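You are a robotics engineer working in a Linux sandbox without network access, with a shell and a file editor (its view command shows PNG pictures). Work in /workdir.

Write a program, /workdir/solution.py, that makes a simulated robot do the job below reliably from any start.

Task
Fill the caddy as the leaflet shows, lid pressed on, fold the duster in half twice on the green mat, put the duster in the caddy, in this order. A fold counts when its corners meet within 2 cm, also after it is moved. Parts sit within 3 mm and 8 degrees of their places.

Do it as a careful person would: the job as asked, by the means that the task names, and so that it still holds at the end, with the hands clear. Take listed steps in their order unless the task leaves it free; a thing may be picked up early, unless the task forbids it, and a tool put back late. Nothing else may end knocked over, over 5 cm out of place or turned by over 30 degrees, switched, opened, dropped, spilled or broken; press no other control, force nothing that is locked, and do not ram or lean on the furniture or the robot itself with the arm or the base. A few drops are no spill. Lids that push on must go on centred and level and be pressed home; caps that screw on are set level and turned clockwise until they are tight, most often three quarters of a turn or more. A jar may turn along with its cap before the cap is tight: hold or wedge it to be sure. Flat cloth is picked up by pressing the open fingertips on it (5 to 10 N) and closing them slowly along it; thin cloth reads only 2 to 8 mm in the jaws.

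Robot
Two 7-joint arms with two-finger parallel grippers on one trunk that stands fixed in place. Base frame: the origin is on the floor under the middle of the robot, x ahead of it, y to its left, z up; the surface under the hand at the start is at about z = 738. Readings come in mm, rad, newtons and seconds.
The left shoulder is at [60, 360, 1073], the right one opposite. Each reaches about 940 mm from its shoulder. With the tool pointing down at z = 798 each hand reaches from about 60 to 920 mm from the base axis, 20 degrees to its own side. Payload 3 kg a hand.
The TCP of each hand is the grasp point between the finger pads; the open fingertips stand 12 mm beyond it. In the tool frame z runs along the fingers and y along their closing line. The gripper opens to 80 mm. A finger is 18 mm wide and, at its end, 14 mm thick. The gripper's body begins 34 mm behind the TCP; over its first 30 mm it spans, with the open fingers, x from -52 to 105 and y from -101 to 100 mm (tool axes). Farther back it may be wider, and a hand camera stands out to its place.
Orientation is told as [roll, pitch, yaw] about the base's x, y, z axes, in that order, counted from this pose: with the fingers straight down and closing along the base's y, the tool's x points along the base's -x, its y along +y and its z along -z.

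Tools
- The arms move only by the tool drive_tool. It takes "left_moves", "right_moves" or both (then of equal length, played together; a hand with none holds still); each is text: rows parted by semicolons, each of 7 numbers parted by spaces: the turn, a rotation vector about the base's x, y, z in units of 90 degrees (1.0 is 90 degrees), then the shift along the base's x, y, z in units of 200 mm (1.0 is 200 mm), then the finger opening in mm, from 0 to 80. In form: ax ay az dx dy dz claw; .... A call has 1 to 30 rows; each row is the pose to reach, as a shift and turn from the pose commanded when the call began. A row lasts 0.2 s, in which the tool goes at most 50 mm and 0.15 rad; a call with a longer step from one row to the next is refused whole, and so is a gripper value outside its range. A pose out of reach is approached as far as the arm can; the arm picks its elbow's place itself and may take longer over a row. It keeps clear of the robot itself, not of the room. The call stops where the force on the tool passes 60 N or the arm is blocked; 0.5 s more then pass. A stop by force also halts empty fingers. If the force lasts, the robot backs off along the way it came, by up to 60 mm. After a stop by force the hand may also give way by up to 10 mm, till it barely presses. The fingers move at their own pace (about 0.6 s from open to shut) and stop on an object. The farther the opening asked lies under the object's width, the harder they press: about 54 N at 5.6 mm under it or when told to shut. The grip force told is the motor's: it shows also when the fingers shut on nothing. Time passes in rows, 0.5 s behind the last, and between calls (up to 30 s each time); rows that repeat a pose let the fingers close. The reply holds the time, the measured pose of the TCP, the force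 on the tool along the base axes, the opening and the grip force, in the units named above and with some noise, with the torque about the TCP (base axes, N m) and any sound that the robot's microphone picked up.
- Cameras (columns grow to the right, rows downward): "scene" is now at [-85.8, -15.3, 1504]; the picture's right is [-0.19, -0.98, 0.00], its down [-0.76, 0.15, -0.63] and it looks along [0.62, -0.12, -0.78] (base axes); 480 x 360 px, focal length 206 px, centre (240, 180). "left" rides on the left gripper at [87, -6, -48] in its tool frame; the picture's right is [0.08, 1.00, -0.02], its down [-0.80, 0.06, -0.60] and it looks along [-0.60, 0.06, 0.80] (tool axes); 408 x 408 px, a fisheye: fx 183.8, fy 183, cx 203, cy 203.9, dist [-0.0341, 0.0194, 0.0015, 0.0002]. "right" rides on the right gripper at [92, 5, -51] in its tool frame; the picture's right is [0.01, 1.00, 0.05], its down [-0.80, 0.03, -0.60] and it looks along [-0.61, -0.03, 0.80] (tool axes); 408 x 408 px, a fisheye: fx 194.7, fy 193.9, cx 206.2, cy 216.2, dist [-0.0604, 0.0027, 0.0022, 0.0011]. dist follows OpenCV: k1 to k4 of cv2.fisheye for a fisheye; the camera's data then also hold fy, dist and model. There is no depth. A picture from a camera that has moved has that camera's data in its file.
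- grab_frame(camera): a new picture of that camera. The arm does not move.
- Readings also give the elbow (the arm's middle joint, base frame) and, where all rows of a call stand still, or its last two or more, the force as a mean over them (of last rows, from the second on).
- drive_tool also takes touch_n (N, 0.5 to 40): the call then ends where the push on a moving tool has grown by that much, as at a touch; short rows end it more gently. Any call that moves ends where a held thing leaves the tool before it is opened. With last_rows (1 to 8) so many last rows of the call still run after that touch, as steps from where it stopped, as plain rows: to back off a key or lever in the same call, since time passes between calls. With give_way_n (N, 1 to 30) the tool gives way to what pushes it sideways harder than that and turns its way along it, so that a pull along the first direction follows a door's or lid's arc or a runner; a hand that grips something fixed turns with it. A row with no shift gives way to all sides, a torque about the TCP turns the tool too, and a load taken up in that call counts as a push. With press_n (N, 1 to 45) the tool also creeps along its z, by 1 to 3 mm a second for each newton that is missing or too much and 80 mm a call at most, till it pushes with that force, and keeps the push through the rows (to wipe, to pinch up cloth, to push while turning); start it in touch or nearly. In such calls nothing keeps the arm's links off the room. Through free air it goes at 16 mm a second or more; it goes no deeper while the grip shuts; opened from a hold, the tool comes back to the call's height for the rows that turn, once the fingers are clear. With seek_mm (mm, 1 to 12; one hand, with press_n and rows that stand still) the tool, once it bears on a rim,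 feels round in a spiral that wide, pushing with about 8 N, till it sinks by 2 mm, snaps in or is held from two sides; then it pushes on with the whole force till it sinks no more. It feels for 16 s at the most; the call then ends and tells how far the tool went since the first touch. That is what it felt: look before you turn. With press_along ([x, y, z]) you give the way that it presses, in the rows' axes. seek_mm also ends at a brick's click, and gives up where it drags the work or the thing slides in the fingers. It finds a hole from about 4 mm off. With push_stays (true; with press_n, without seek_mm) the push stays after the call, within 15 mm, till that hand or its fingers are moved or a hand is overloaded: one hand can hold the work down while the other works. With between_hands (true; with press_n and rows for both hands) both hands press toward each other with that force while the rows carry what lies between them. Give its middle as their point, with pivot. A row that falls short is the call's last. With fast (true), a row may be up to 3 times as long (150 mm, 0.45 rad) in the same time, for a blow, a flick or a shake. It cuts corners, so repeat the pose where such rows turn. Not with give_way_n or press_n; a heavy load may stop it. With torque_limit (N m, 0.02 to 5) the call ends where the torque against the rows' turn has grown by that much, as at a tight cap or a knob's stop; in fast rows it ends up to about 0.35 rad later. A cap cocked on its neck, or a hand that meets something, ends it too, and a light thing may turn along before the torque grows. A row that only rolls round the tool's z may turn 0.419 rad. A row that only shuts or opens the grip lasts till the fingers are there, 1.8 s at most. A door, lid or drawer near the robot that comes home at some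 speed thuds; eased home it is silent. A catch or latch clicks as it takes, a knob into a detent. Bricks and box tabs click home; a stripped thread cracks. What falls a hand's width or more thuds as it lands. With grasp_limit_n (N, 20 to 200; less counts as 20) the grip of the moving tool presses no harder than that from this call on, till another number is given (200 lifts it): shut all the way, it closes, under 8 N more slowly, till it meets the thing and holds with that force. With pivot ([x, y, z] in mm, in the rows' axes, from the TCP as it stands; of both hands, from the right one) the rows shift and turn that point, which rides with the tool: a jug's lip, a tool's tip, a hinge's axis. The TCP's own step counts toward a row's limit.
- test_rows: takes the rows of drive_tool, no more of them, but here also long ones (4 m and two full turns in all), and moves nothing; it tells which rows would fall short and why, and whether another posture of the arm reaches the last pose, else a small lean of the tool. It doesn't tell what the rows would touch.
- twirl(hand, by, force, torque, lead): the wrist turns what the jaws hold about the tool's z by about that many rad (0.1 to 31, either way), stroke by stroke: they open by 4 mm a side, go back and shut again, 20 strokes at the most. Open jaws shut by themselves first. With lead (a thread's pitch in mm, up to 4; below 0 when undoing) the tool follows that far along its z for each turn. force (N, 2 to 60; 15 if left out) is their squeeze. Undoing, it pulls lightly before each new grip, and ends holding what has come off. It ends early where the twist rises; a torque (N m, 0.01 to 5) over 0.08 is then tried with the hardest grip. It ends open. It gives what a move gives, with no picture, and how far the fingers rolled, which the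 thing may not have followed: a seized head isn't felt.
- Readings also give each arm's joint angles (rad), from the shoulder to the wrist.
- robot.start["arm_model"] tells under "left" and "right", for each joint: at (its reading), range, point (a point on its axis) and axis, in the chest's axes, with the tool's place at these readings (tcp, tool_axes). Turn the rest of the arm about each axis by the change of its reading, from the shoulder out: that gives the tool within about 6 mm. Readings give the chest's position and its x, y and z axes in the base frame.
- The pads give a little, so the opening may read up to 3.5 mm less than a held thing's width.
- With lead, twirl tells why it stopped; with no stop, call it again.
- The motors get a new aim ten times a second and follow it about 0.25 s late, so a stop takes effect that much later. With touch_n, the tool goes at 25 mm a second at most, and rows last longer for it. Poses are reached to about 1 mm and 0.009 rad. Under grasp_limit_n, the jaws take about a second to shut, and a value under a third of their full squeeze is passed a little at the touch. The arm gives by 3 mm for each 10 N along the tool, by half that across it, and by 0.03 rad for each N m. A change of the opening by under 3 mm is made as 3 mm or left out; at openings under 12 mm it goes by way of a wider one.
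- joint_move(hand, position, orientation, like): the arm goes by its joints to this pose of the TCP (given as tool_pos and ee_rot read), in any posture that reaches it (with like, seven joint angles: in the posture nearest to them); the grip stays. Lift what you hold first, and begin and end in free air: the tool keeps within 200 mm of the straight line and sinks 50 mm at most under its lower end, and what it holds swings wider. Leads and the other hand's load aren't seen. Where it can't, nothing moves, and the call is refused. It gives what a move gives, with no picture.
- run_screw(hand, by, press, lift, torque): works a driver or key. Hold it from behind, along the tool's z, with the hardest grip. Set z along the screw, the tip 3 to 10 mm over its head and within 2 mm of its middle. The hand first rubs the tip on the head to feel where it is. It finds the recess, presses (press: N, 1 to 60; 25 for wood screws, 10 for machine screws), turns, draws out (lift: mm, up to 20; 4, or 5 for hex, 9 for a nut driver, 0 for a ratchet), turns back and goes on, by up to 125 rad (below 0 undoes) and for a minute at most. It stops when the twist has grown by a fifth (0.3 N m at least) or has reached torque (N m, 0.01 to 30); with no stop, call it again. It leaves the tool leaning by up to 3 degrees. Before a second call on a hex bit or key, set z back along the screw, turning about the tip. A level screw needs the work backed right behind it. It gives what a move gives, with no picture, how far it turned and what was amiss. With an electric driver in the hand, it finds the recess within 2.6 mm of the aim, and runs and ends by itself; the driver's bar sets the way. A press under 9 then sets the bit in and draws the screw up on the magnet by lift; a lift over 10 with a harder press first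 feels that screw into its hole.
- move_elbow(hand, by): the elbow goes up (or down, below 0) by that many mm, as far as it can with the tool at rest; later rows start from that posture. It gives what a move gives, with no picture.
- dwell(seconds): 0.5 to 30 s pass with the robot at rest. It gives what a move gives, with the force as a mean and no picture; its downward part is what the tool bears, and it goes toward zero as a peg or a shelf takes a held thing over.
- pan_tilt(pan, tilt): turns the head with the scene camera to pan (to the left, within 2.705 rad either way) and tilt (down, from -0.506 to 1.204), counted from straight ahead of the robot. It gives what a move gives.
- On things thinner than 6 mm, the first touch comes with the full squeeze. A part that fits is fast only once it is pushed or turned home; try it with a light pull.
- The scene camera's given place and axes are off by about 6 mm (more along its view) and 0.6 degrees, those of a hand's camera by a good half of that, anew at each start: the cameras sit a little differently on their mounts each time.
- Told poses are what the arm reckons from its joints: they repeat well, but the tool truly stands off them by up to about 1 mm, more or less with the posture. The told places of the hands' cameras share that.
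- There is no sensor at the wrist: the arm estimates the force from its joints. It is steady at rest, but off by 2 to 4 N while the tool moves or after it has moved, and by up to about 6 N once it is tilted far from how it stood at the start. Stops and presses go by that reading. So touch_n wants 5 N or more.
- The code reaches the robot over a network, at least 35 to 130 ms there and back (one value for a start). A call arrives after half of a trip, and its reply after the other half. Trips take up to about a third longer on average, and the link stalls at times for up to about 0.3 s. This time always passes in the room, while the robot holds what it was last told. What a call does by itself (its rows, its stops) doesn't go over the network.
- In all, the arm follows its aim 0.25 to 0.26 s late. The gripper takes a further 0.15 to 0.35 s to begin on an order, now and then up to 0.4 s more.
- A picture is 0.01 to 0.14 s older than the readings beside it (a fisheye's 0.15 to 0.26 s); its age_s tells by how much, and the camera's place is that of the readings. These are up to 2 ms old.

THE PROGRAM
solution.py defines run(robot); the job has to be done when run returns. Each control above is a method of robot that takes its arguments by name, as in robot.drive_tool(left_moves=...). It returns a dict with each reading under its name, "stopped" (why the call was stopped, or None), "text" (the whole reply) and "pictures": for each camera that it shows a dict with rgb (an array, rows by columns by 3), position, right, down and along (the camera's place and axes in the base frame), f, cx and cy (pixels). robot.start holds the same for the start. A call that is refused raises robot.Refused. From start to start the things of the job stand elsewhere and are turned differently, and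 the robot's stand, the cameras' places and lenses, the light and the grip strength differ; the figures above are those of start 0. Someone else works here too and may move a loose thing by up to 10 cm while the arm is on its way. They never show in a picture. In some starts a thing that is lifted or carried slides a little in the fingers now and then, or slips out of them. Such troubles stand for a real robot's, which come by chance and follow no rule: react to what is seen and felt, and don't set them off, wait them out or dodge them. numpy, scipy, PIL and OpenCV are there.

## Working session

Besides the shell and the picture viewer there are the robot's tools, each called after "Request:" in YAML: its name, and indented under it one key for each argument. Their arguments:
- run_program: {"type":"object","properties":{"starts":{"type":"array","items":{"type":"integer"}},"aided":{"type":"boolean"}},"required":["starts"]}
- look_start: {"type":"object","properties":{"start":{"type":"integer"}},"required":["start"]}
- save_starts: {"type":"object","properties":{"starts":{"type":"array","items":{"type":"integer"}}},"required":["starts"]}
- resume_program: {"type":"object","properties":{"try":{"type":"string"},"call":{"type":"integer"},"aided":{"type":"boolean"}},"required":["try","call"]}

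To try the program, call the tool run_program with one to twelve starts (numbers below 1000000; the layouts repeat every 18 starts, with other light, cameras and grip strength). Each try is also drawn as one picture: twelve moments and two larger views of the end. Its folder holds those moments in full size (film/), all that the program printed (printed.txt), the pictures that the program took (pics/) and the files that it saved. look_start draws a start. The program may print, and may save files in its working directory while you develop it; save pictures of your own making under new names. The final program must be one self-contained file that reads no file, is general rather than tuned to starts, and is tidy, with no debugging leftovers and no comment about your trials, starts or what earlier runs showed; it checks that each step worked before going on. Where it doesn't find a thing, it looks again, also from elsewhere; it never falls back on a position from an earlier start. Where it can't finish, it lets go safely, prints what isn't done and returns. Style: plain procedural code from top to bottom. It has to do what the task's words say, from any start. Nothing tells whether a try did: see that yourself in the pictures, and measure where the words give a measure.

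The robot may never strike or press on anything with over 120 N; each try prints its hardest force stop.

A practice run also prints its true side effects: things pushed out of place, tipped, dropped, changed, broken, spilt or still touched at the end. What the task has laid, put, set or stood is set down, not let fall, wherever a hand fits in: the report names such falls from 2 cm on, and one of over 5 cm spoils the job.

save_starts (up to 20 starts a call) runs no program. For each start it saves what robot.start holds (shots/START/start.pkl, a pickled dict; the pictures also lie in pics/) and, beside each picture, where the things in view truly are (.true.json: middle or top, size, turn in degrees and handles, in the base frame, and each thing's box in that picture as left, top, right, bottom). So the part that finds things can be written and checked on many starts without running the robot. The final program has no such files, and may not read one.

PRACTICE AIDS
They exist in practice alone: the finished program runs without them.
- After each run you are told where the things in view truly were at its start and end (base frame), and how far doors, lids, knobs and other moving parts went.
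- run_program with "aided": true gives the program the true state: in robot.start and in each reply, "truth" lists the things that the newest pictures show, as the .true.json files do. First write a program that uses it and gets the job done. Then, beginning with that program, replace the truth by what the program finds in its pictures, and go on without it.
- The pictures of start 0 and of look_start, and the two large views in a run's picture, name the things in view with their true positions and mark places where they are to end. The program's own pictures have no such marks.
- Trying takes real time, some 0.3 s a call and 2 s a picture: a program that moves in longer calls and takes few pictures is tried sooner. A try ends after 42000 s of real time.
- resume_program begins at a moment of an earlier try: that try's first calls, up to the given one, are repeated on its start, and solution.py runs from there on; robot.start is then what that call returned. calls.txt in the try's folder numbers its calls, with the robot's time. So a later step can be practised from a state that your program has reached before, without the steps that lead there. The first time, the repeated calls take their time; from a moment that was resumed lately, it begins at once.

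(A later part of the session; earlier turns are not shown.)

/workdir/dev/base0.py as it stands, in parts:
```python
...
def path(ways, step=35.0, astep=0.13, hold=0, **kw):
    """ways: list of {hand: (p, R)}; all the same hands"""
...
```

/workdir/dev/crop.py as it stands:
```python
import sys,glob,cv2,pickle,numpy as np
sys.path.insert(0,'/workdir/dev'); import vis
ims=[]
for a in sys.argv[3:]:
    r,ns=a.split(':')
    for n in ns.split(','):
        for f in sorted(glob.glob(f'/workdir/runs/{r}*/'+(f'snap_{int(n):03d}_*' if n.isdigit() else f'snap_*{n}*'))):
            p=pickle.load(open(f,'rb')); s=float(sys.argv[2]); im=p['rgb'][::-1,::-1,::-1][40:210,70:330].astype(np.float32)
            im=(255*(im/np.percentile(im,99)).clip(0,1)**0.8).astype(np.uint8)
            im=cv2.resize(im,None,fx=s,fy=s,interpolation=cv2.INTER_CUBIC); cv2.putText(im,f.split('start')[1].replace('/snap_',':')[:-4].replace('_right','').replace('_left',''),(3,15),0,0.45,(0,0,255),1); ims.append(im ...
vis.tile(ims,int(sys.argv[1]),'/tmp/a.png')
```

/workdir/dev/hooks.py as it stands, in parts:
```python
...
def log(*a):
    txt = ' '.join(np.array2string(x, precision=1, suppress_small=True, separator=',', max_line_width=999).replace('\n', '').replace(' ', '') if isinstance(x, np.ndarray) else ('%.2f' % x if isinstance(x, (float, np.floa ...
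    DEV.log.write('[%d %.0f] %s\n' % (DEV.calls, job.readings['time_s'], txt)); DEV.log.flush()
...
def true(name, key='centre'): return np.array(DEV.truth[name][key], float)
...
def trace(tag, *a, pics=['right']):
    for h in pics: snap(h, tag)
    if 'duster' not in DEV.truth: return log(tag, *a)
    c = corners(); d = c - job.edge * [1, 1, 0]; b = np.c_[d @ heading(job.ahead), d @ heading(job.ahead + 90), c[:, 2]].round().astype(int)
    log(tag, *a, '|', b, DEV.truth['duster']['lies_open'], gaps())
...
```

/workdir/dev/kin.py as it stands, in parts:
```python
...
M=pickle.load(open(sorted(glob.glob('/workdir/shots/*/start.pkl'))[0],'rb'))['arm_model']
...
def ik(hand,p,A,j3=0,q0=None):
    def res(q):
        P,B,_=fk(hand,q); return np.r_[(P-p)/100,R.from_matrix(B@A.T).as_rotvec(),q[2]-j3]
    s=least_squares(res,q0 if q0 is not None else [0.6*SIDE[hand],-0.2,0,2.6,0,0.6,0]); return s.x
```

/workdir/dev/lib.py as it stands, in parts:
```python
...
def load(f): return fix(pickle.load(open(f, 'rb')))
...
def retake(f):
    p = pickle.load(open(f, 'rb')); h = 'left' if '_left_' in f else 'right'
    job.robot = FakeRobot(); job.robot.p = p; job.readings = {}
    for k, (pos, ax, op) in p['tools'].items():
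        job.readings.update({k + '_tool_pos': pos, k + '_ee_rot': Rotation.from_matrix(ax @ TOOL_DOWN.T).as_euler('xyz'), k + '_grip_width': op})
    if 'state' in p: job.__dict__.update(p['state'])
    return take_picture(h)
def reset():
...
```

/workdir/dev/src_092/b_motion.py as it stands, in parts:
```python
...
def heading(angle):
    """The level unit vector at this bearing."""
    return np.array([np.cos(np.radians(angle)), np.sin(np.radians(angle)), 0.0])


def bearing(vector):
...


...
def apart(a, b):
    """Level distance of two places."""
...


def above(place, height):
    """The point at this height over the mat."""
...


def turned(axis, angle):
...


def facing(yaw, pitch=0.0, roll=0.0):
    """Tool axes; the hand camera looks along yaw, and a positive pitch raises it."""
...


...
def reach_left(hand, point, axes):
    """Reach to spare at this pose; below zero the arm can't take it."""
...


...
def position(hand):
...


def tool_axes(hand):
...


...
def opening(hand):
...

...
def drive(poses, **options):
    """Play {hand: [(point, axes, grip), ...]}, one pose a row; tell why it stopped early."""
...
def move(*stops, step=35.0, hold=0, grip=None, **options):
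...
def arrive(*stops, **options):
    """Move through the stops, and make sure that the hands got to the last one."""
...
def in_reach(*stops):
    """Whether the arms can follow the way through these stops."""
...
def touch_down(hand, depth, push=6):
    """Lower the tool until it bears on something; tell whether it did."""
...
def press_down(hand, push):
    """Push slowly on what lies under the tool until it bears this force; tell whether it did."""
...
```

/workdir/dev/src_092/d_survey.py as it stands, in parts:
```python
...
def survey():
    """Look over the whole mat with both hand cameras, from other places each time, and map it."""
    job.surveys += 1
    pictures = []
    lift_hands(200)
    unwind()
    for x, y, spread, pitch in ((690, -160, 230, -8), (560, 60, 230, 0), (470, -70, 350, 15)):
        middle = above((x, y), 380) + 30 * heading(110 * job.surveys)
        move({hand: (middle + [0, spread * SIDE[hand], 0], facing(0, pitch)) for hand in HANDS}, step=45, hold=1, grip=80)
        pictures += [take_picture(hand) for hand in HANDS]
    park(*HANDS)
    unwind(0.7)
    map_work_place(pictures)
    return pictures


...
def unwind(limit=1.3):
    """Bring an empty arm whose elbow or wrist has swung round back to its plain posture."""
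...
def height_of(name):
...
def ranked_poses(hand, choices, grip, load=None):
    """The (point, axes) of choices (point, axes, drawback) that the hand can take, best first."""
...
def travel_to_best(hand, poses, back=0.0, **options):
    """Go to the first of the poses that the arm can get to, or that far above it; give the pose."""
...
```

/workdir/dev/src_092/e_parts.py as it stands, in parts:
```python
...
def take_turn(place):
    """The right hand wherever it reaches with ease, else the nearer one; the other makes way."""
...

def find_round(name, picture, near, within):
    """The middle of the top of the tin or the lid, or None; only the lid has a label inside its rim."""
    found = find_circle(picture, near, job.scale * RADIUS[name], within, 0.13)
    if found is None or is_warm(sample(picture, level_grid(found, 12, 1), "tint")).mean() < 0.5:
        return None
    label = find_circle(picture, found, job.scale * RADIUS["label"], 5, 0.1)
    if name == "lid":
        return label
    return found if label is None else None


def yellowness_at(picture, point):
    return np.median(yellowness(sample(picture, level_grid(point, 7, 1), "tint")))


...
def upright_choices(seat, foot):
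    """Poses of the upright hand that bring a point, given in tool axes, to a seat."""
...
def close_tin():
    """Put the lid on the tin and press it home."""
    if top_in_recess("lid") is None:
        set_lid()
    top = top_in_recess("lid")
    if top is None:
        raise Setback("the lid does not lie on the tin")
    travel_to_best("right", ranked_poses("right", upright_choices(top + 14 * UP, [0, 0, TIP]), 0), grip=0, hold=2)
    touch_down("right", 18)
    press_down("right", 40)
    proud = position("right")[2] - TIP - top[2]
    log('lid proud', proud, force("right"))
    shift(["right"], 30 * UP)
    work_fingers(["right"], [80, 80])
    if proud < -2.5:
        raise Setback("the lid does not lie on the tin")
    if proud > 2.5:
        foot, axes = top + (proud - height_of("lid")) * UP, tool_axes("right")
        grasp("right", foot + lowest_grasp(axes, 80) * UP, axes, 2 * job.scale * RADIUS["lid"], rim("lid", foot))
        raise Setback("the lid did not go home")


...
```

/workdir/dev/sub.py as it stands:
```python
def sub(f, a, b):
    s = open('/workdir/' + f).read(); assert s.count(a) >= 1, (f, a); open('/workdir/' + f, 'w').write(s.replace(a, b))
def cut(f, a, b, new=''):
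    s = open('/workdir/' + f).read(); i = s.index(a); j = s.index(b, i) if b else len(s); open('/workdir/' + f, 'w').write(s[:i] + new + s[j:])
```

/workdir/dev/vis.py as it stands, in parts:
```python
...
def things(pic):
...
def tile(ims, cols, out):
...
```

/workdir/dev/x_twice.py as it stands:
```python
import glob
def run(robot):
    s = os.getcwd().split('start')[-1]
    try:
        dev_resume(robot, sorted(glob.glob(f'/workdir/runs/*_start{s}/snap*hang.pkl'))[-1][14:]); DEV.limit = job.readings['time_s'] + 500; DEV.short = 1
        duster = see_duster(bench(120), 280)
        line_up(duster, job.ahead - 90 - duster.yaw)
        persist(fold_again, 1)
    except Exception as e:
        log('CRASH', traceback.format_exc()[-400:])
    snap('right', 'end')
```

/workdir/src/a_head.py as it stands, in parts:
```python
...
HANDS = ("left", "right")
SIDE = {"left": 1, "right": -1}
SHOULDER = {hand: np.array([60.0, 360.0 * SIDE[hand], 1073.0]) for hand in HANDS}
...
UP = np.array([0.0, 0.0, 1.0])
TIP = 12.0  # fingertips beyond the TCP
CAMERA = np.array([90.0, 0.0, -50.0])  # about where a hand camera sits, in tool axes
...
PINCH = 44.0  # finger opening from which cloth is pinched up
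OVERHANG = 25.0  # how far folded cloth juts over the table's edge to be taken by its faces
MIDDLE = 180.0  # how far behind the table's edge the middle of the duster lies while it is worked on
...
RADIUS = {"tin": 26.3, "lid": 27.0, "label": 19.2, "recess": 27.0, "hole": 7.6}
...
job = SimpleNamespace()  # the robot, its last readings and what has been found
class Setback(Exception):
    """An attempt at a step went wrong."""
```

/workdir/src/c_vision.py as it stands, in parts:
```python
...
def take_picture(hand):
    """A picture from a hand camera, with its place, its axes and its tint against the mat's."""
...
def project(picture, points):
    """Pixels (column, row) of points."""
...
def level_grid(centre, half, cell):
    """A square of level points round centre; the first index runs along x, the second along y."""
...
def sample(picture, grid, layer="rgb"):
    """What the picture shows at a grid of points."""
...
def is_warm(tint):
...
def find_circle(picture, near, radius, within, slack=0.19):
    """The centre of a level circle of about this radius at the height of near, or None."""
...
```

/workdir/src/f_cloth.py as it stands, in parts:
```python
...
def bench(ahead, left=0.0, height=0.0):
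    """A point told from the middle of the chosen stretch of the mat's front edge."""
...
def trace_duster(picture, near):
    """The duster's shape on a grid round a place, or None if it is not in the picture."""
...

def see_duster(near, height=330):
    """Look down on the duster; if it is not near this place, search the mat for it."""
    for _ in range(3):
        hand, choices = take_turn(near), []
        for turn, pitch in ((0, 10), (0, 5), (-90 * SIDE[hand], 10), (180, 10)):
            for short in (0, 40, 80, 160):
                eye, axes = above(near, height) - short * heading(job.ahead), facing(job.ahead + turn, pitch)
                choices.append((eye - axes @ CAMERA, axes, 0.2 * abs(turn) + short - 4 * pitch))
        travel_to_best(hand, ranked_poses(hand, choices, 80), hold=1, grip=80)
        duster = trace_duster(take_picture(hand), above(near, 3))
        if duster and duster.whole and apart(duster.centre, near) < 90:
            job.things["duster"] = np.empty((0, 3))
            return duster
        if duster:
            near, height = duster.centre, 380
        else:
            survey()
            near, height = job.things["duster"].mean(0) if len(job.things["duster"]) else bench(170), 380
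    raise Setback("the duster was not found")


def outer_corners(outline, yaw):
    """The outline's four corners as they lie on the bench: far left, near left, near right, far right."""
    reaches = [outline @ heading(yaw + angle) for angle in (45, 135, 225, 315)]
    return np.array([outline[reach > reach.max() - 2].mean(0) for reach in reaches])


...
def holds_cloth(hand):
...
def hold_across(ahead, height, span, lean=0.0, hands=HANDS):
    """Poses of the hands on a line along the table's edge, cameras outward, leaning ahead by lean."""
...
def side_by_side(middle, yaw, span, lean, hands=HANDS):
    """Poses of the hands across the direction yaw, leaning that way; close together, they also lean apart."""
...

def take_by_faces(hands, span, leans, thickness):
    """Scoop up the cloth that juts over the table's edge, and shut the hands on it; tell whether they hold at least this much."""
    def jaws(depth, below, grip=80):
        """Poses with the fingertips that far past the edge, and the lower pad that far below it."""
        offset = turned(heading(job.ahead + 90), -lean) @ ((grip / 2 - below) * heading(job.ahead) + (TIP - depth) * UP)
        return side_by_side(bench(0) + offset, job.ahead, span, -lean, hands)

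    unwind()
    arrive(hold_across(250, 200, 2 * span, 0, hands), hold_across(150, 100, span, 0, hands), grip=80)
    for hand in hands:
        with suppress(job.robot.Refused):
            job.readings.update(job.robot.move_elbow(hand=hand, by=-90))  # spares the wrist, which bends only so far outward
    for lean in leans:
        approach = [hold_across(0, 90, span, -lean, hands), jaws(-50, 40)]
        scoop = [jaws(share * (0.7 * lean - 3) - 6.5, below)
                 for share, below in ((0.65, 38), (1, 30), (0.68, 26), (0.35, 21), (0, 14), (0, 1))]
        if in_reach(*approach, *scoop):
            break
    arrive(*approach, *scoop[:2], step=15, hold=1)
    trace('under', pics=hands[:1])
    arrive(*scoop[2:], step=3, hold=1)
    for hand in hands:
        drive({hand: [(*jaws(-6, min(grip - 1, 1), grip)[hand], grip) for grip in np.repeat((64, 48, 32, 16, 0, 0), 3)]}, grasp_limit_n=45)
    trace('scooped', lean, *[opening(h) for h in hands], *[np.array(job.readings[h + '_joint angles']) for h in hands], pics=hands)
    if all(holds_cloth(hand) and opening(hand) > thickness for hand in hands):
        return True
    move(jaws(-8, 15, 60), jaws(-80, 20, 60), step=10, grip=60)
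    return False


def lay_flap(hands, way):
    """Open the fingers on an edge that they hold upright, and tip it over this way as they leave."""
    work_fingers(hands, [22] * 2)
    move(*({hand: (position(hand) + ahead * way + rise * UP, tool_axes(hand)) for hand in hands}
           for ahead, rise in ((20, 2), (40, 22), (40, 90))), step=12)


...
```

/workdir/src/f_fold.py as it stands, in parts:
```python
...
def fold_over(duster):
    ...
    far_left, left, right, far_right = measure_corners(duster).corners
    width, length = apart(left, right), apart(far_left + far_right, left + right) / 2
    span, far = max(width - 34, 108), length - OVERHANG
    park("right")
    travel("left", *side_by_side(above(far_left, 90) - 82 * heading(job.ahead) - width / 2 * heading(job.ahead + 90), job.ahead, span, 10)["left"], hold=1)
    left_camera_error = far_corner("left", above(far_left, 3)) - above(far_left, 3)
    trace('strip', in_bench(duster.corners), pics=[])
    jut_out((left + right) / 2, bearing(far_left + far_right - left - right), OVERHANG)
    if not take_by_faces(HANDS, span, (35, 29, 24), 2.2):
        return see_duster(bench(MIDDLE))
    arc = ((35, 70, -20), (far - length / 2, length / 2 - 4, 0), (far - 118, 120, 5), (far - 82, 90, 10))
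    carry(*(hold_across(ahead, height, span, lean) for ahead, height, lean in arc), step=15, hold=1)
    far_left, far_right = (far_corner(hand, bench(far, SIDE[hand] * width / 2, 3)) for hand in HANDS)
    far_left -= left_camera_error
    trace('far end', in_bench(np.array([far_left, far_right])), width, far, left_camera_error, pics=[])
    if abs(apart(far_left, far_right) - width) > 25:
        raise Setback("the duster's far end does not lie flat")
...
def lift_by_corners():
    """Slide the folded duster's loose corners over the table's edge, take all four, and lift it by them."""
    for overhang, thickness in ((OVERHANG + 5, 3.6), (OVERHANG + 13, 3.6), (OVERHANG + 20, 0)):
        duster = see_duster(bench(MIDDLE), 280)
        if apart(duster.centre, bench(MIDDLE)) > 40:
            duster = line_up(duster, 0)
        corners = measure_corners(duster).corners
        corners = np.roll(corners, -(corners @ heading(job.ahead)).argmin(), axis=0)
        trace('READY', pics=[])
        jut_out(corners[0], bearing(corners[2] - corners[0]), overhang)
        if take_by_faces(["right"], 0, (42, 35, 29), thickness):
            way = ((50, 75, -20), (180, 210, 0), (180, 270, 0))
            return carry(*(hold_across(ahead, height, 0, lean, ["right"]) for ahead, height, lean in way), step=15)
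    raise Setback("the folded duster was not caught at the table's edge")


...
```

```bash
cd /workdir && cp -r src dev/src_104 && python - <<'E'
exec(open('dev/sub.py').read())
cut('src/e_parts.py','def find_round(','def yellowness_at','''def find_round(name, picture, near, within):
    """The middle of the top of the tin or the lid, or None; only the lid has a label with dark letters."""
    found = find_circle(picture, near, job.scale * RADIUS[name], within, 0.13)
    if found is None or is_warm(sample(picture, level_grid(found, 12, 1), "tint")).mean() < 0.5:
        return None
    darkest, usual = np.percentile(sample(picture, level_grid(found, 11, 1))[..., 0] + 8, [6, 50])
    if (darkest < 0.77 * usual) != (name == "lid"):
        return None
    return find_circle(picture, found, job.scale * RADIUS["label"], 5, 0.1) if name == "lid" else found


''')
sub('src/d_survey.py','((690, -160, 230, -8), (560, 60, 230, 0), (470, -70, 350, 15))','((690, -160, 230, -8), (690, 150, 250, -8), (560, 60, 230, 0), (470, -70, 350, 15))')
E
grep -n "" runs/104_start167/log.txt | cut -c1-150 | sed -n '18,50p'; ls runs/104_start167/ | head -30 | tr '\n' ' '
```

```text
18:[248 383] brush stands [[0.4,0.4,0.4],[1.,1.,1.]]
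19:[249 383] FILLED 1.07
20:[260 395] wound left [-1.2,-0.5,0.7,2.3,0.3,1.2,-0.6]
21:[263 400] unwound left [-0.,-0.,0.1,2.,0.,1.2,0.1]
22:[266 408] edge [2.8,1.5,0.]
23:[292 466] draped 0.92 [310.,278.,36.] | [[-31,-24,-32],[95,189,0],[303,23,0],[191,-172,0]] 0.84 [250,225,267,268,338,374]
24:[309 490] SETBACK fold_once the duster was not found
25:[327 513] edge [2.9,1.5,0.]
26:[339 526] SETBACK fold_once the duster was not found
27:[357 549] edge [2.9,-0.5,0.5]
28:[357 549] wound right [-1.4,-0.6,2.1,2.1,0.8,1.,0.2]
29:[360 558] unwound right [-0.,-0.,0.1,2.,0.,1.2,0.1]
30:[372 569] SETBACK fold_once the duster was not found
31:[376 573] CRASH Traceback (most recent call last):
32:  File "solution.py", line 1618, in run
33:    persist(fold_once, 3); persist(fold_again, 2); persist(stow_duster, 2); log('DONE')
34:    ~~~~~~~^^^^^^^^^^^^^^
35:  File "solution.py", line 1526, in persist
36:    return step()
37:  File "solution.py", line 1395, in fold_once
38:    duster = open_out(see_duster(bench(MIDDLE)))
39:                      ~~~~~~~~~~^^^^^^^^^^^^^^^
40:  File "solution.py", line 1080, in see_duster
41:    raise Setback("the duster was not found")
42:<run_path>.Setback: the duster was not found
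43:
calls.txt film film.png log.txt pics printed.txt snap_069_right_filled.pkl snap_076_right_choose_bench.pkl snap_077_right_see_duster.pkl snap_078_right_see_duster.pkl snap_079_right_see_duster.pkl snap_080_right_see_duster.pkl snap_081_right_see_duster.pkl snap_082_right_see_duster.pkl snap_083_right_see_duster.pkl snap_090_right_choose_bench.pkl snap_091_right_see_duster.pkl snap_092_right_see_duster.pkl snap_093_right_see_duster.pkl snap_100_right_choose_bench.pkl snap_101_right_see_duster.pkl snap_102_right_see_duster.pkl snap_103_right_see_duster.pkl snap_104_right_end.pkl solution.py 
```

```bash
cd /workdir && cat > /tmp/t.py <<'E'
exec(open('dev/lib.py').read())
ims=[]
for n in (81,82,83):
    reset(); p=retake(glob.glob(f'runs/104_start167/snap_{n:03d}*')[0])
    near=bench(MIDDLE) if n==81 else d.centre
    d=trace_duster(p,above(near,3)); print(d and (d.whole,d.area,d.centre,near,p['place']))
    im=p['rgb'][...,::-1].copy()
    for q in project(p,d.outline): im[int(q[1]),int(q[0])]=(0,0,255)
    ims.append(im[::-1,::-1].copy())
vis.tile(ims,3,'/tmp/a.png')
E
python /tmp/t.py
```

```text
(False, 80184, array([511.05, 116.94, 734.7 ]), array([512.1 , 116.89, 734.7 ]), array([ 506.95,  115.31, 1060.44]))
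(False, 80303, array([510.78, 116.73, 734.7 ]), array([511.05, 116.94, 734.7 ]), array([ 504.48,  114.07, 1110.48]))
(False, 80366, array([510.57, 116.8 , 734.7 ]), array([510.78, 116.73, 734.7 ]), array([ 504.57,  114.09, 1109.98]))
```

View /tmp/a.png

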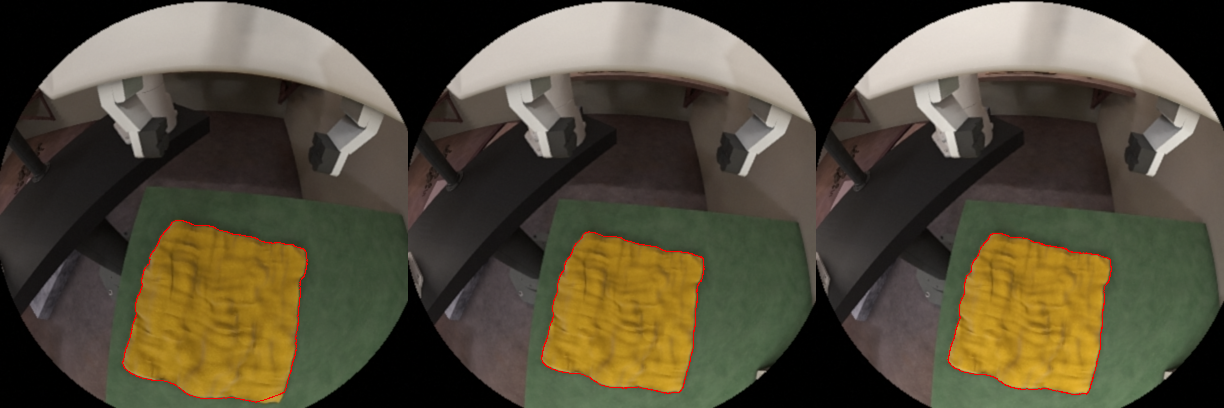

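```bash
cd /workdir && cat > /tmp/t.py <<'E'
exec(open('dev/lib.py').read())
out=[]
for d in sorted(glob.glob('runs/*_start1??'))+sorted(glob.glob('shots/*')):
    for h in ('left','right'):
        f=glob.glob(d+f'/pics/000_{h}.json')
        if not f or (os.path.exists(d+'/log.txt') and 'calib' not in open(d+'/log.txt').read()): continue
        j=json.load(open(f[0])); a=np.array(j['along'])
        out.append((np.degrees(np.arctan2(a[0],-a[2])),np.degrees(np.arcsin(a[1])),j['f'],j['cx'],j['cy']))
        if '167' in d: print(h,np.round(out[-1],1))
out=np.array(out); print(len(out)); print(np.percentile(out,[0,5,50,95,100],axis=0))
E
python /tmp/t.py
```

```text
left [ 34.9   2.2 189.2 203.6 204.3]
right [ 38.9   3.8 200.4 197.  191.8]
204
[[ 29.37  -4.14 176.6  191.8  191.8 ]
 [ 30.07  -3.62 181.2  193.9  193.22]
 [ 34.39  -0.07 191.65 203.9  204.1 ]
 [ 38.84   3.52 205.24 214.16 213.59]
 [ 39.13   4.09 213.3  216.2  216.2 ]]
```

```bash
cd /workdir && python - <<'E'
exec(open('dev/sub.py').read())
cut('src/f_cloth.py','def see_duster(','def outer_corners','''def see_duster(near, height=330):
    """Look down on the duster; if it is not near this place, search the mat for it."""
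    for rise, back in ((height, 0), (380, 45), (380, 0), (430, 45)):
        hand, choices = take_turn(near), []
        for (turn, pitch), short in product(((0, 10), (0, 5), (-90 * SIDE[hand], 14), (180, 14)), (0, 40, 80, 160)):
            eye = above(near, rise) - short * heading(job.ahead) - back * heading(job.ahead + turn)
            axes = facing(job.ahead + turn, pitch)
            choices.append((eye - axes @ CAMERA, axes, 0.3 * abs(turn) + short - 4 * pitch))
        travel_to_best(hand, ranked_poses(hand, choices, 80), hold=1, grip=80)
        duster = trace_duster(take_picture(hand), above(near, 3))
        if duster and (duster.whole or rise > 400) and apart(duster.centre, near) < 90:
            job.things["duster"] = np.empty((0, 3))
            return duster
        if duster:
            near = duster.centre
        else:
            survey()
            near = job.things["duster"].mean(0) if len(job.things["duster"]) else bench(MIDDLE)
    raise Setback("the duster was not found")


''')
E
cut -c1-200 runs/104_start166/log.txt | head -30
```

```text
[44 52] calib 9 [-2.5,-3.6,3.9] [-0.4,0.,0.] 0.71
[64 74] tin seen False False
[79 100] touched [0.4,0.2,0.1] [-1.4,1.6,11.5]
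[80 102] pressed [0.3,0.2,0.] [-0.3,-2.1,0.3] 53.80
[92 104] SETBACK seat_tin a place is out of the right hand's reach
[97 110] wound right [1.6,1.2,-1.5,3.,1.6,1.2,-1.6]
[100 118] unwound right [0.3,-0.,-0.2,2.,-0.,1.2,0.1]
[116 137] tin seen [1.5,0.2,54.2] [-0.2,-0.1,0.]
[148 185] touched [-2.,-0.3,7.2] [-0.3,-0.8,1.1]
[149 203] sought [-1.3,2.2,-0.5]
[150 203] SOUND press_down<fit_in<put_round {'heard': 'snap'}
[150 205] pressed [-1.3,2.7,-5.2] [-2.3,-2.6,32.6] 57.40
[152 208] wound right [-2.6,-0.1,2.4,3.,1.2,0.1,-3.6]
[155 218] unwound right [-0.,-0.,0.1,2.,0.,1.2,0.1]
[168 222] SETBACK close_tin a place is out of the right hand's reach
[188 231] SETBACK close_tin a place is out of the right hand's reach
[208 240] SETBACK close_tin a place is out of the right hand's reach
[228 249] SETBACK close_tin a place is out of the right hand's reach
[248 258] SETBACK close_tin a place is out of the right hand's reach
[268 267] SETBACK close_tin a place is out of the right hand's reach
[288 276] SETBACK close_tin a place is out of the right hand's reach
[292 282] CRASH : persist(step, 7)
                                                    ~~~~~~~^^^^^^^^^
  File "solution.py", line 1526, in persist
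    return step()
  File "solution.py", line 893, in close_tin
    travel_to_best("right", ranked_poses("right", upright_choices(top + 14 * UP, [0, 0, TIP]), 0), grip=0, hold=2)
    ~~~~~~~~~~~~~~^^^^^^^^^^^^^^^^^^^^^^^^^^^^^^^^^^^^^^^^^^^^^^^^^^^^^^^^^^^^^^^^^^^^^^^^^^^^^^^^^^^^^^^^^^^^^^^^
  File "solution.py", line 578, in travel_to_best
    raise Setback(f"a place is out of the {hand} hand's reach")
```

```bash
cd /workdir && cat dev/kin.py | head -40; ls shots | tr '\n' ' '; cat dev/trayreach.py | head -20
```

```text
import pickle,glob,numpy as np
from scipy.spatial.transform import Rotation as R
from scipy.optimize import least_squares
exec(open('/workdir/src/a_head.py').read()+open('/workdir/src/b_motion.py').read())
M=pickle.load(open(sorted(glob.glob('/workdir/shots/*/start.pkl'))[0],'rb'))['arm_model']
def fk(hand,q):
    m=M[hand]; p=np.array(m['tcp']); A=np.array(m['tool_axes']).T; el=np.array(m['point'][3])
    for i in range(6,-1,-1):
        r=R.from_rotvec(np.array(m['axis'][i])*(q[i]-m['at'][i])).as_matrix(); o=np.array(m['point'][i])
        p=o+r@(p-o); A=r@A
        if i<3: el=o+r@(el-o)
    return p+[0,0,1073],A,el+[0,0,1073]
def ik(hand,p,A,j3=0,q0=None):
    def res(q):
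        P,B,_=fk(hand,q); return np.r_[(P-p)/100,R.from_matrix(B@A.T).as_rotvec(),q[2]-j3]
    s=least_squares(res,q0 if q0 is not None else [0.6*SIDE[hand],-0.2,0,2.6,0,0.6,0]); return s.x
0 1 10 100 101 102 103 104 105 106 107 108 109 11 110 111 112 113 114 115 116 117 118 119 12 120 121 122 123 124 125 126 127 128 129 13 130 131 132 133 134 135 136 137 138 139 14 140 141 142 143 144 145 146 147 148 149 15 150 151 152 153 154 155 156 157 158 159 16 17 2 3 4 5 6 7 8 9 exec(open('/workdir/dev/lib.py').read())
seen={}
for f in sorted(glob.glob('/workdir/runs/*/snap*filled.pkl')):
    s=int(f.split('start')[1].split('/')[0]); seen[s%18]=(s,f)
print(sorted(seen))
for k,(s,f) in sorted(seen.items()):
    st=pickle.load(open(f,'rb'))['state']; job.__dict__.update(st)
    if isinstance(job.stowed, list): job.stowed = {'recess': (28, 49), 'hole': (14, 2 + job.scale * BRUSH_LENGTH)}
    tray, boxes, points = caddy_place("tray", height_of("tray")), hand_boxes(22), obstacles()
    out=[]
    for turn in (135, -135, 45, -45):
        way = heading(job.caddy.yaw + turn)
        stops = [leaning_out(tray + ahead * way + rise * UP, facing(bearing(way) - 90)) for ahead, rise in ((-105, 265), (-105, 190), (-75, 160), (50, 28), (90, 50))]
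        out.append('%4d: c%3d r%3d l%2d/%2d'%(wrap(bearing(way)-bearing(tray-SHOULDER['right'])),min(clearance(*p,boxes,points) for p in stops),min(reach_left('right',*p) for p in stops),*[np.degrees(np.arccos(min(1,-stops[i][1][2,2]))) for i in (0,3)]))
    print(k,s,tray[:2].round(),round(apart(tray,SHOULDER['right'])),round(job.caddy.yaw),' | '.join(out))
```

```bash
cd /workdir && cat > /tmp/t.py <<'E'
exec(open('dev/kin.py').read())
import json,os
# min radius for upright hand
for z in (738+54+12,738+45,738+100,738+200):
    o=[]
    for r in (300,270,250,230,210):
        q=ik('right',SHOULDER['right']*[1,1,0]+r*heading(-30)+[0,0,z],facing(0),0,[-0.5,0.3,0,2.9,0,0,0]); o.append((r,q[[1,3,5]].round(2).tolist(),round(reach_left('right',SHOULDER['right']*[1,1,0]+r*heading(-30)+[0,0,z],facing(0)))))
    print(z,o)
print(M['right']['range'])
D={}
for s in os.listdir('shots'):
    T={}
    for f in glob.glob(f'shots/{s}/pics/*.true.json')+glob.glob(f'shots/{s}/*.true.json'):
        j=json.load(open(f)); j=j['things'] if isinstance(j,dict) else j
        for t in j: T[t['name']+('_top' if 'top' in t else '')]=t
    if 'caddy' in T and 'caddy_top' in T:
        c=np.array(T['caddy']['centre'][:2]+[0]); t=np.array(T['caddy_top']['top'][:2]+[0]); y=bearing(t-c); k=apart(t,c)/35
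        rec=c-105*heading(y)+43*heading(y+90); hole=c-105*heading(y)-54*heading(y+90)
        D.setdefault(int(s)%18,[]).append((round(apart(rec,SHOULDER['right'])),round(apart(hole,SHOULDER['right']))))
for k in sorted(D): print(k,sorted(D[k]))
E
python /tmp/t.py
```

```text
804 [(300, [0.04, 3.01, 0.09], 27), (270, [-0.01, 3.1, 0.05], 17), (250, [-0.05, 3.16, 0.03], 11), (230, [-0.08, 3.21, 0.01], 5), (210, [-0.09, 3.23, -0.0], -1)]
783 [(300, [0.15, 2.99, 0.0], 29), (270, [0.14, 3.0, 0.0], 20), (250, [0.1, 3.13, -0.09], 14), (230, [0.08, 3.18, -0.12], 8), (210, [0.07, 3.24, -0.17], 3)]
838 [(300, [-0.14, 3.03, 0.25], 25), (270, [-0.22, 3.12, 0.23], 15), (250, [-0.28, 3.19, 0.23], 8), (230, [-0.35, 3.25, 0.24], 2), (210, [-0.43, 3.31, 0.26], -5)]
938 [(300, [-0.57, 3.0, 0.7], 28), (270, [-0.7, 3.09, 0.76], 19), (250, [-0.81, 3.15, 0.81], 12), (230, [-0.94, 3.2, 0.88], 6), (210, [-1.09, 3.26, 0.98], 1)]
[[-2.86234, 2.86234], [-1.72788, 1.72788], [-2.86234, 2.86234], [0.10472, 3.03687], [-2.86234, 2.86234], [-0.57596, 3.12414], [-3.64774, 2.07694]]
0 [(382, 411), (382, 411), (382, 411), (382, 411)]
1 [(435, 447), (435, 447), (436, 448), (436, 448)]
2 [(499, 512), (499, 512), (499, 512)]
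3 [(452, 444), (452, 444), (452, 444), (452, 444)]
4 [(261, 330), (261, 330), (261, 330), (261, 330)]
5 [(698, 757), (698, 757)]
6 [(442, 481), (442, 481), (442, 481), (442, 481)]
7 [(376, 378), (376, 378), (376, 378), (376, 378)]
8 [(413, 389), (413, 389), (413, 389), (413, 389)]
9 [(545, 557), (545, 557), (546, 555)]
10 [(404, 440), (404, 440), (404, 442), (404, 442), (404, 442)]
11 [(307, 287), (307, 287), (307, 287), (307, 287), (307, 287)]
12 [(404, 395), (404, 395), (404, 395), (405, 393), (405, 393)]
13 [(393, 408), (393, 408), (393, 408), (393, 408), (393, 408)]
14 [(325, 344), (325, 344), (325, 344), (325, 344), (325, 344)]
15 [(670, 746), (670, 746), (670, 746), (670, 746)]
16 [(390, 377), (390, 377), (390, 377), (390, 377)]
17 [(497, 475), (497, 475), (497, 475), (499, 473)]
```

```bash
cd /workdir && python - <<'E'
exec(open('dev/sub.py').read())
sub('src/e_parts.py','''    travel_to_best("right", ranked_poses("right", upright_choices(top + 14 * UP, [0, 0, TIP]), 0), grip=0, hold=2)
    touch_down("right", 18)
    press_down("right", 40)
    proud = position("right")[2] - TIP - top[2]
''','''    choices = [(top - facing(yaw, pitch) @ [-pitch / 2, 0, TIP], facing(yaw, pitch), 0.4 * pitch)
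               for yaw, pitch in product(range(0, 360, 15), (0, 16))]
    point, axes = travel_to_best("right", ranked_poses("right", choices, 0), back=14, grip=0, hold=2)
    touch_down("right", 18)
    press_down("right", 40)
    proud = position("right")[2] - point[2]
''')
sub('src/e_parts.py','''        foot, axes = top + (proud - height_of("lid")) * UP, tool_axes("right")
''','''        foot = top + (proud - height_of("lid")) * UP
''')
E
grep -h "lid proud" runs/10*/log.txt runs/091*/log.txt | cut -d' ' -f5 | tr '\n' ' '
```

```text
0.11 0.03 0.31 0.06 0.46 0.30 0.05 0.51 0.47 -0.09 0.12 0.34 -0.65 0.23 0.33 0.51 0.48 0.11 0.01 0.19 0.08 
```

```bash
cd /workdir && python - <<'E'
exec(open('dev/sub.py').read())
cut('src/f_cloth.py','def take_by_faces(','def lay_flap','''def take_by_faces(hands, span, overhang, leans, thickness):
    """Scoop up the cloth that juts over the table's edge, and shut the hands on it; tell whether they hold at least this much."""
    def jaws(before, height, grip=80):
        """Poses with the tip of the lower pad that far before the edge, and at that height."""
        offset = turned(heading(job.ahead + 90), -lean) @ (grip / 2 * heading(job.ahead) + TIP * UP)
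        return side_by_side(bench(-before, 0, height) + offset, job.ahead, span, -lean, hands)

    unwind()
    arrive(hold_across(250, 200, 2 * span, 0, hands), hold_across(150, 100, span, 0, hands), grip=80)
    for lean in leans:
        for hand in hands:
            with suppress(job.robot.Refused):  # a low elbow spares the wrist, which bends only so far outward
                job.readings.update(job.robot.move_elbow(hand=hand, by=-90 if lean == leans[0] else -30))
        low = max(9 - 80 * np.sin(np.radians(lean)), -7 - overhang)
        approach = [hold_across(0, 90, span, -lean, hands), jaws(60, 18), jaws(overhang + 3, low), jaws(8, low)]
        scoop = [jaws(overhang / 2, -3), jaws(4.5, 4.5)]
        if in_reach(*approach, *scoop):
            break
    arrive(*approach, step=15, hold=1)
    trace('under', pics=hands[:1])
    arrive(*scoop, step=3, hold=1)
    for hand in hands:
        drive({hand: [(*jaws(4, 4.5, grip)[hand], grip) for grip in np.repeat((64, 48, 32, 16, 0, 0), 3)]}, grasp_limit_n=45)
    trace('scooped', lean, *[opening(h) for h in hands], *[np.array(job.readings[h + '_joint angles']) for h in hands], pics=hands)
    if all(holds_cloth(hand) and opening(hand) > thickness for hand in hands):
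        return True
    move(jaws(17, -2, 60), jaws(62, 54, 60), step=10, grip=60)
    return False


''')
sub('src/a_head.py','OVERHANG = 25.0','OVERHANG = 22.0')
sub('src/f_fold.py','take_by_faces(HANDS, span, (35, 29, 24), 2.2)','take_by_faces(HANDS, span, OVERHANG, (35, 33, 29, 24), 2.2)')
sub('src/f_fold.py','((OVERHANG + 5, 3.6), (OVERHANG + 13, 3.6), (OVERHANG + 20, 0))','((30, 3.6), (38, 3.6), (45, 0))')
sub('src/f_fold.py','take_by_faces(["right"], 0, (42, 35, 29), thickness)','take_by_faces(["right"], 0, overhang, (42, 39, 35, 29), thickness)')
E
dev/build.sh dev/x_twice.py; python dev/summ.py 104 | grep -E '^(163|168|169|170)' | sed 's/.*ONCE@\([0-9]*:[^ ]* [^ ]*\) strip/ONCE@\1 strip/' | cut -c1-400; grep -E "SHORT|scooped" runs/104_start169/log.txt | head -4 | cut -c1-250
```

```text
163: FILLED@211/334s .44 .58 .90 sk27(28) sk2(2) p(44 2.4 2.4) ONCE@349:[5,5] strip[5,5] sc(35 2.9 0.0)=[3,5] TWICE@405:292/292 <SETBACK@405 fold_again the second fold went wrong> strip[4,5] sc(35 3.1 0.0)=[2,5] TWICE@469:294/293 <SETBACK@469 fold_again the second fold went wrong> CRASH
168: FILLED@211/328s .52 .57 .59 .79 .95 sk0(1) sk11(11) sk2(1) sk4(5) p(44 3.2 2.3) ONCE@439:[3,4] strip[4,5] SHORT SHORT SHORT FELL FELL sc(24 3.2 0.0)=[4,30] TWICE@495:291/290 <SETBACK@495 fold_again the second fold went wrong> strip[4,14] sc(35 7.5 2.6)=[4,27] TWICE@562:18/16 READY@598:18/15 sc(42 6.1)=15 l(4.3) way135,0,0,0 c1.03 PUT@622:13/13 s13/13 s12/13 STOWED@632:12/13 DONE
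169: <SETBACK@89 seat_tin the tin does not stand in its recess> <STOP@158 work_fingers<fit_in<put_round stopped in row 3 (right hand):> FILLED@226/342s .47 .51 .91 SHORT sk29(28) SHORT sk1(0) p(44 2.1 2.2) FELL ONCE@362:[6,8] strip[6,8] SHORT sc(29 0.1 0.0)=[8,37] FELL FELL TWICE@421:283/282 <SETBACK@421 fold_again the second fold went wrong> strip[8,17] SHORT sc(29 2.4 1.7)=[1,8] FELL FELL TWICE@
170: FILLED@224/352s .53 .72 .90 sk30(30) sk2(1) p(44 2.4 2.4) ONCE@357:[5,9] strip[6,8] sc(35 2.4 0.0)=[3,9] FELL FELL TWICE@415:291/291 <SETBACK@415 fold_again the second fold went wrong> strip[3,8] sc(35 2.7 0.0)=[5,26] FELL FELL TWICE@474:277/276 <SETBACK@474 fold_again the second fold went wrong> CRASH
[311 506] SHORT in_reach<travel_to_best<look_at right hand would fall short: row 16, 17, 18, 19 (row 16: the arm would meet the other arm; short by 7.0 mm and 0.0 rad; no clear posture reaches the l
[333 542] SHORT in_reach<travel_to_best<look_at right hand would fall short: row 17, 18, 19 (row 17: the arm would meet the other arm; short by 7.0 mm and 0.0 rad; no clear posture reaches the last 
[402 675] SHORT in_reach<take_by_faces<fold_over left hand would fall short: row 9, 10, 11, 12 (row 9: the arm would meet the robot's body; short by 10.0 mm and 0.0 rad; another posture of the arm re
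[410 693] scooped 29 0.10 0.00 [-0.4,0.6,1.,2.9,-2.5,0.8,1.3] [0.,0.7,0.9,2.5,-2.2,0.8,1.1] | [[257,80,2],[255,72,1],[-13,70,-31],[1,71,3]] 0.47 [8,37,270,257,273,254]
```

Request:
resume_program:
  try: "104_start163"
  call: 349
  aided: true

```text
start 163: the program ran to its end; ended at 727 s after 77 calls; force stops 0; side effects: none; picture: runs/105_start163/film.png
truly, at the start (base frame, mm): wax tin middle [677.0, 106.0, 757.0], turned 119.0 degrees; wax brush middle [596.0, 254.0, 746.0], turned 179.0 degrees; tin lid middle [503.0, 366.0, 743.0], turned -170.0 degrees; duster middle [439.0, 126.0, 755.0], its own corners [[479.0, 187.0, 738.0], [534.0, 129.0, 741.0], [382.0, 115.0, 738.0], [344.0, 155.0, 738.0]], 24% lying open; green mat top [699.0, -45.0, 737.0], turned -82.0 degrees; caddy top [637.0, -374.0, 743.0], turned -86.0 degrees; caddy middle [602.0, -376.0, 752.0], turned -86.0 degrees; ladder rung middle [628.0, -596.0, 840.0], turned -82.0 degrees; ladder rung middle [686.0, -588.0, 840.0], turned -82.0 degrees; ladder rung middle [571.0, -605.0, 840.0], turned -82.0 degrees; waxing caddy leaflet middle [896.0, 37.0, 864.0], turned -72.0 degrees; rung stand middle [628.0, -596.0, 752.0], turned 8.0 degrees
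truly, at the end (base frame, mm): wax tin middle [501.0, -340.0, 768.0], turned 122.0 degrees; wax brush middle [506.0, -436.0, 799.0], turned 47.0 degrees; tin lid middle [501.0, -340.0, 786.0], turned -166.0 degrees; duster middle [521.0, -9.0, 741.0], its own corners [[420.0, -15.0, 740.0], [424.0, -18.0, 738.0], [430.0, -24.0, 743.0], [429.0, -24.0, 742.0]], 26% lying open; green mat top [699.0, -45.0, 737.0], turned -82.0 degrees; caddy top [643.0, -375.0, 743.0], turned -87.0 degrees; waxing caddy leaflet middle [896.0, 37.0, 864.0], turned -72.0 degrees
```

Request:
resume_program:
  try: "104_start170"
  call: 357
  aided: true

```text
start 170: the program ran to its end; ended at 750 s after 80 calls; force stops 0; side effects: none; picture: runs/106_start170/film.png
truly, at the start (base frame, mm): wax tin middle [735.0, 284.0, 755.0], turned 65.0 degrees; wax brush middle [624.0, 268.0, 745.0], turned 8.0 degrees; tin lid middle [856.0, 321.0, 741.0], turned 71.0 degrees; duster middle [484.0, 256.0, 754.0], its own corners [[562.0, 300.0, 736.0], [579.0, 222.0, 747.0], [412.0, 253.0, 737.0], [437.0, 340.0, 737.0]], 23% lying open; green mat top [684.0, -43.0, 735.0], turned -90.0 degrees; caddy top [596.0, -329.0, 741.0], turned -98.0 degrees; caddy middle [560.0, -324.0, 750.0], turned -98.0 degrees; waxing caddy leaflet middle [902.0, -58.0, 858.0], turned -89.0 degrees; ladder rung middle [589.0, -577.0, 841.0], turned -90.0 degrees
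truly, at the end (base frame, mm): wax tin middle [459.0, -268.0, 767.0], turned 64.0 degrees; wax brush middle [453.0, -367.0, 799.0], turned 159.0 degrees; tin lid middle [459.0, -268.0, 786.0], turned 79.0 degrees; duster middle [515.0, 59.0, 739.0], its own corners [[416.0, 67.0, 738.0], [421.0, 61.0, 736.0], [425.0, 56.0, 742.0], [422.0, 61.0, 740.0]], 27% lying open; green mat top [684.0, -43.0, 735.0], turned -90.0 degrees; caddy top [600.0, -322.0, 741.0], turned -94.0 degrees; waxing caddy leaflet middle [902.0, -58.0, 858.0], turned -89.0 degrees
```

```bash
cd /workdir && for r in 105 106; do cut -c1-260 runs/${r}_*/log.txt; done
```

```text
[32 625] strip [[315,79,6],[28,58,2],[40,-88,4],[326,-65,0]] | [[315,79,2],[311,79,0],[27,58,0],[32,58,2]] 0.49 [5,6,286,284,290,280]
[43 654] under | [[275,70,2],[270,69,0],[-21,74,-13],[-18,73,-7]] 0.50 [5,7,291,293,296,288]
[48 666] scooped 35 3.10 2.50 [-0.1,0.8,1.,2.6,-2.2,1.,1.2] [-0.5,0.8,1.,2.7,-2.6,0.8,0.9] | [[273,71,2],[268,72,0],[-14,71,19],[-12,70,19]] 0.49 [5,2,283,286,287,281]
[51 671] far end [[272,71,3],[266,-74,3]] 146.03 264.79 [1.6,-2.1,0.] | [[273,71,2],[268,72,0],[183,73,93],[183,72,91]] 0.29 [5,2,126,126,128,124]
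[54 674] laid | [[276,70,2],[271,70,0],[244,72,31],[244,71,29]] 0.26 [5,2,41,42,43,40]
[58 684] wound left [-2.3,0.8,2.1,2.3,-0.7,1.4,0.2]
[61 694] unwound left [-0.2,-0.,0.3,2.,0.,1.2,0.1]
[61 694] wound right [-2.2,0.7,2.3,2.4,-0.6,1.3,0.3]
[64 702] unwound right [-0.2,-0.,0.3,2.,0.,1.2,0.1]
[67 706] TWICE 152.99 157.27 0.96 | [[276,71,2],[271,70,0],[264,72,5],[264,72,4]] 0.26 [5,1,9,12,12,8]
[32 642] strip [[313,74,3],[28,54,9],[43,-89,8],[321,-68,1]] | [[316,74,2],[308,74,0],[26,55,0],[28,52,4]] 0.49 [8,5,282,288,290,280]
[32 642] wound right [-2.2,0.7,2.3,2.4,-0.6,1.3,0.3]
[35 653] unwound right [-0.,-0.,0.1,2.,0.,1.2,0.1]
[46 678] under | [[271,66,2],[262,67,0],[-14,74,-20],[-21,71,-11]] 0.47 [9,12,277,292,286,283]
[51 690] scooped 35 3.40 2.70 [-0.5,0.7,1.,2.8,-2.5,0.9,1.1] [-0.1,0.8,0.9,2.5,-2.3,0.9,1.1] | [[270,67,2],[262,68,0],[-15,71,18],[-16,68,21]] 0.48 [8,4,278,287,285,279]
[54 694] far end [[269,67,3],[258,-77,3]] 143.90 260.75 [4.7,-2.,0.] | [[270,67,2],[262,68,0],[178,70,90],[179,67,92]] 0.28 [8,4,123,128,127,124]
[57 697] laid | [[272,68,2],[264,69,0],[240,68,31],[241,65,32]] 0.25 [8,3,39,43,43,40]
[61 707] wound left [-2.4,0.7,2.2,2.3,-0.6,1.3,0.1]
[64 717] unwound left [-0.2,-0.,0.3,2.,0.,1.2,0.1]
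[64 717] wound right [-2.1,0.8,2.2,2.4,-0.6,1.4,0.4]
[67 725] unwound right [0.,-0.,0.1,2.,0.,1.2,0.1]
[70 729] TWICE 152.40 156.79 0.94 | [[271,69,1],[263,70,0],[258,69,6],[263,68,4]] 0.26 [8,5,8,9,14,4]
```

```bash
cd /workdir && cat > dev/plies.py <<'E'
import sys,glob,re,numpy as np,pickle
sys.path.insert(0,'/workdir/dev'); import vis
for d in sorted(sum((glob.glob(f'/workdir/runs/{a}_start*') for a in sys.argv[1:]),[])):
    out=[];order=None
    for f in sorted(glob.glob(d+'/snap*')):
        tag=f.split('_')[-1][:-4]
        if tag not in ('laid','measure_corners','scooped','lifted','PUT','stroked','end') and not f.endswith('see_duster.pkl'): continue
        if '_left_' in f: continue
        T=vis.things(pickle.load(open(f,'rb')))
        if 'duster' not in T: continue
        c=np.array(T['duster']['own_corners']); m=np.array(T['duster']['centre'])
        if np.ptp(c,axis=0).max()>35: order=None; continue
        if order is None:
            if tag!='duster': continue
            order=np.argsort(c[:,2]); out=[]
        elif tag=='duster': continue
        u=c.mean(0)-m
        if tag not in('lifted',): u[2]=0
        u/=np.linalg.norm(u); v=np.cross([0,0,1],u); c=c[order]-c[order[0]]
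        if tag in('scooped','lifted','laid'): continue
        out.append(tag[:4]+' '+' '.join('%d,%d,%d'%(q@u,q@v,q[2]) for q in c[1:]))
    if out: print(d[14:],' | '.join([out[0]]+[o for o in out if o.startswith('PUT')]+out[-1:]))
E
python dev/plies.py 09? 10?
```

```text
090_start34 dust -5,-5,0 -1,-4,3 -10,5,10 | stro -5,-5,0 -1,-4,4 -6,4,12
091_start112 dust 3,0,1 1,-5,3 0,4,7 | PUT 1,-2,1 4,-10,8 3,-1,11 | end 1,-2,1 4,-10,8 3,-1,11
092_start112 dust 13,-20,0 3,1,2 10,-8,7 | stro 13,-21,0 3,1,2 10,-9,6
096_start149 dust 4,0,1 2,-3,3 -2,2,5 | end 7,-3,-1 17,-6,0 19,-6,11
097_start149 dust 4,0,1 2,-3,3 -1,2,5 | dust 4,0,1 2,-3,3 -1,2,5
098_start149 dust 4,0,1 2,-3,3 -1,2,5 | end 3,0,2 3,0,3 -2,6,5
099_start112 dust 2,0,1 -4,-17,3 1,-1,7 | end -2,1,2 -10,-18,5 -7,0,9
104_start160 dust -6,6,1 -10,4,10 -9,4,20 | end -1,7,2 -14,3,9 -12,5,17
104_start161 dust 1,-2,1 -2,-6,3 -5,-2,5 | end -3,-3,2 -7,-5,5 -11,1,7
104_start162 dust 2,-1,2 -5,-4,6 -4,2,7 | end -2,-3,1 -11,-6,5 -12,3,6
104_start165 dust -4,-9,1 -3,5,2 -7,5,3 | end -7,-10,1 -2,0,3 -10,4,4
104_start168 dust -2,-14,2 -2,0,3 -8,-8,14 | end 0,-9,3 -2,1,6 -4,-3,8
104_start171 dust 1,2,2 -4,5,4 -7,10,5 | end -2,0,2 -11,2,3 -16,7,5
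105_start163 dust 4,-3,2 -3,5,4 -3,5,5 | end 3,-3,2 -4,6,4 -5,6,5
106_start170 dust 5,-6,1 -1,-1,4 -4,2,6 | end 5,-5,2 0,0,4 -4,4,6
```

```bash
cd /workdir && for r in 091 104; do python dev/summ.py $r | grep -o '^[0-9]*:\|PUT@[^ ]* s[^ ]* s[^ ]*' | tr '\n' ' '; done; python dev/crop.py 4 1.5 104_start160:TWICE,READY,lifted,laid,stroked,see_duster
```

```text
34: 35: 36: 38: 39: 42: 104: 105: 112: 133: 145: 149: 160: PUT@452:23/15 s22/15 s22/15 161: PUT@456:13/11 s13/11 s13/11 162: PUT@624:16/13 s16/13 s14/13 163: 164: 165: PUT@443:15/14 s14/14 s15/15 166: 167: 168: PUT@622:13/13 s13/13 s12/13 169: 170: 171: PUT@539:19/18 s19/18 s19/18 
```

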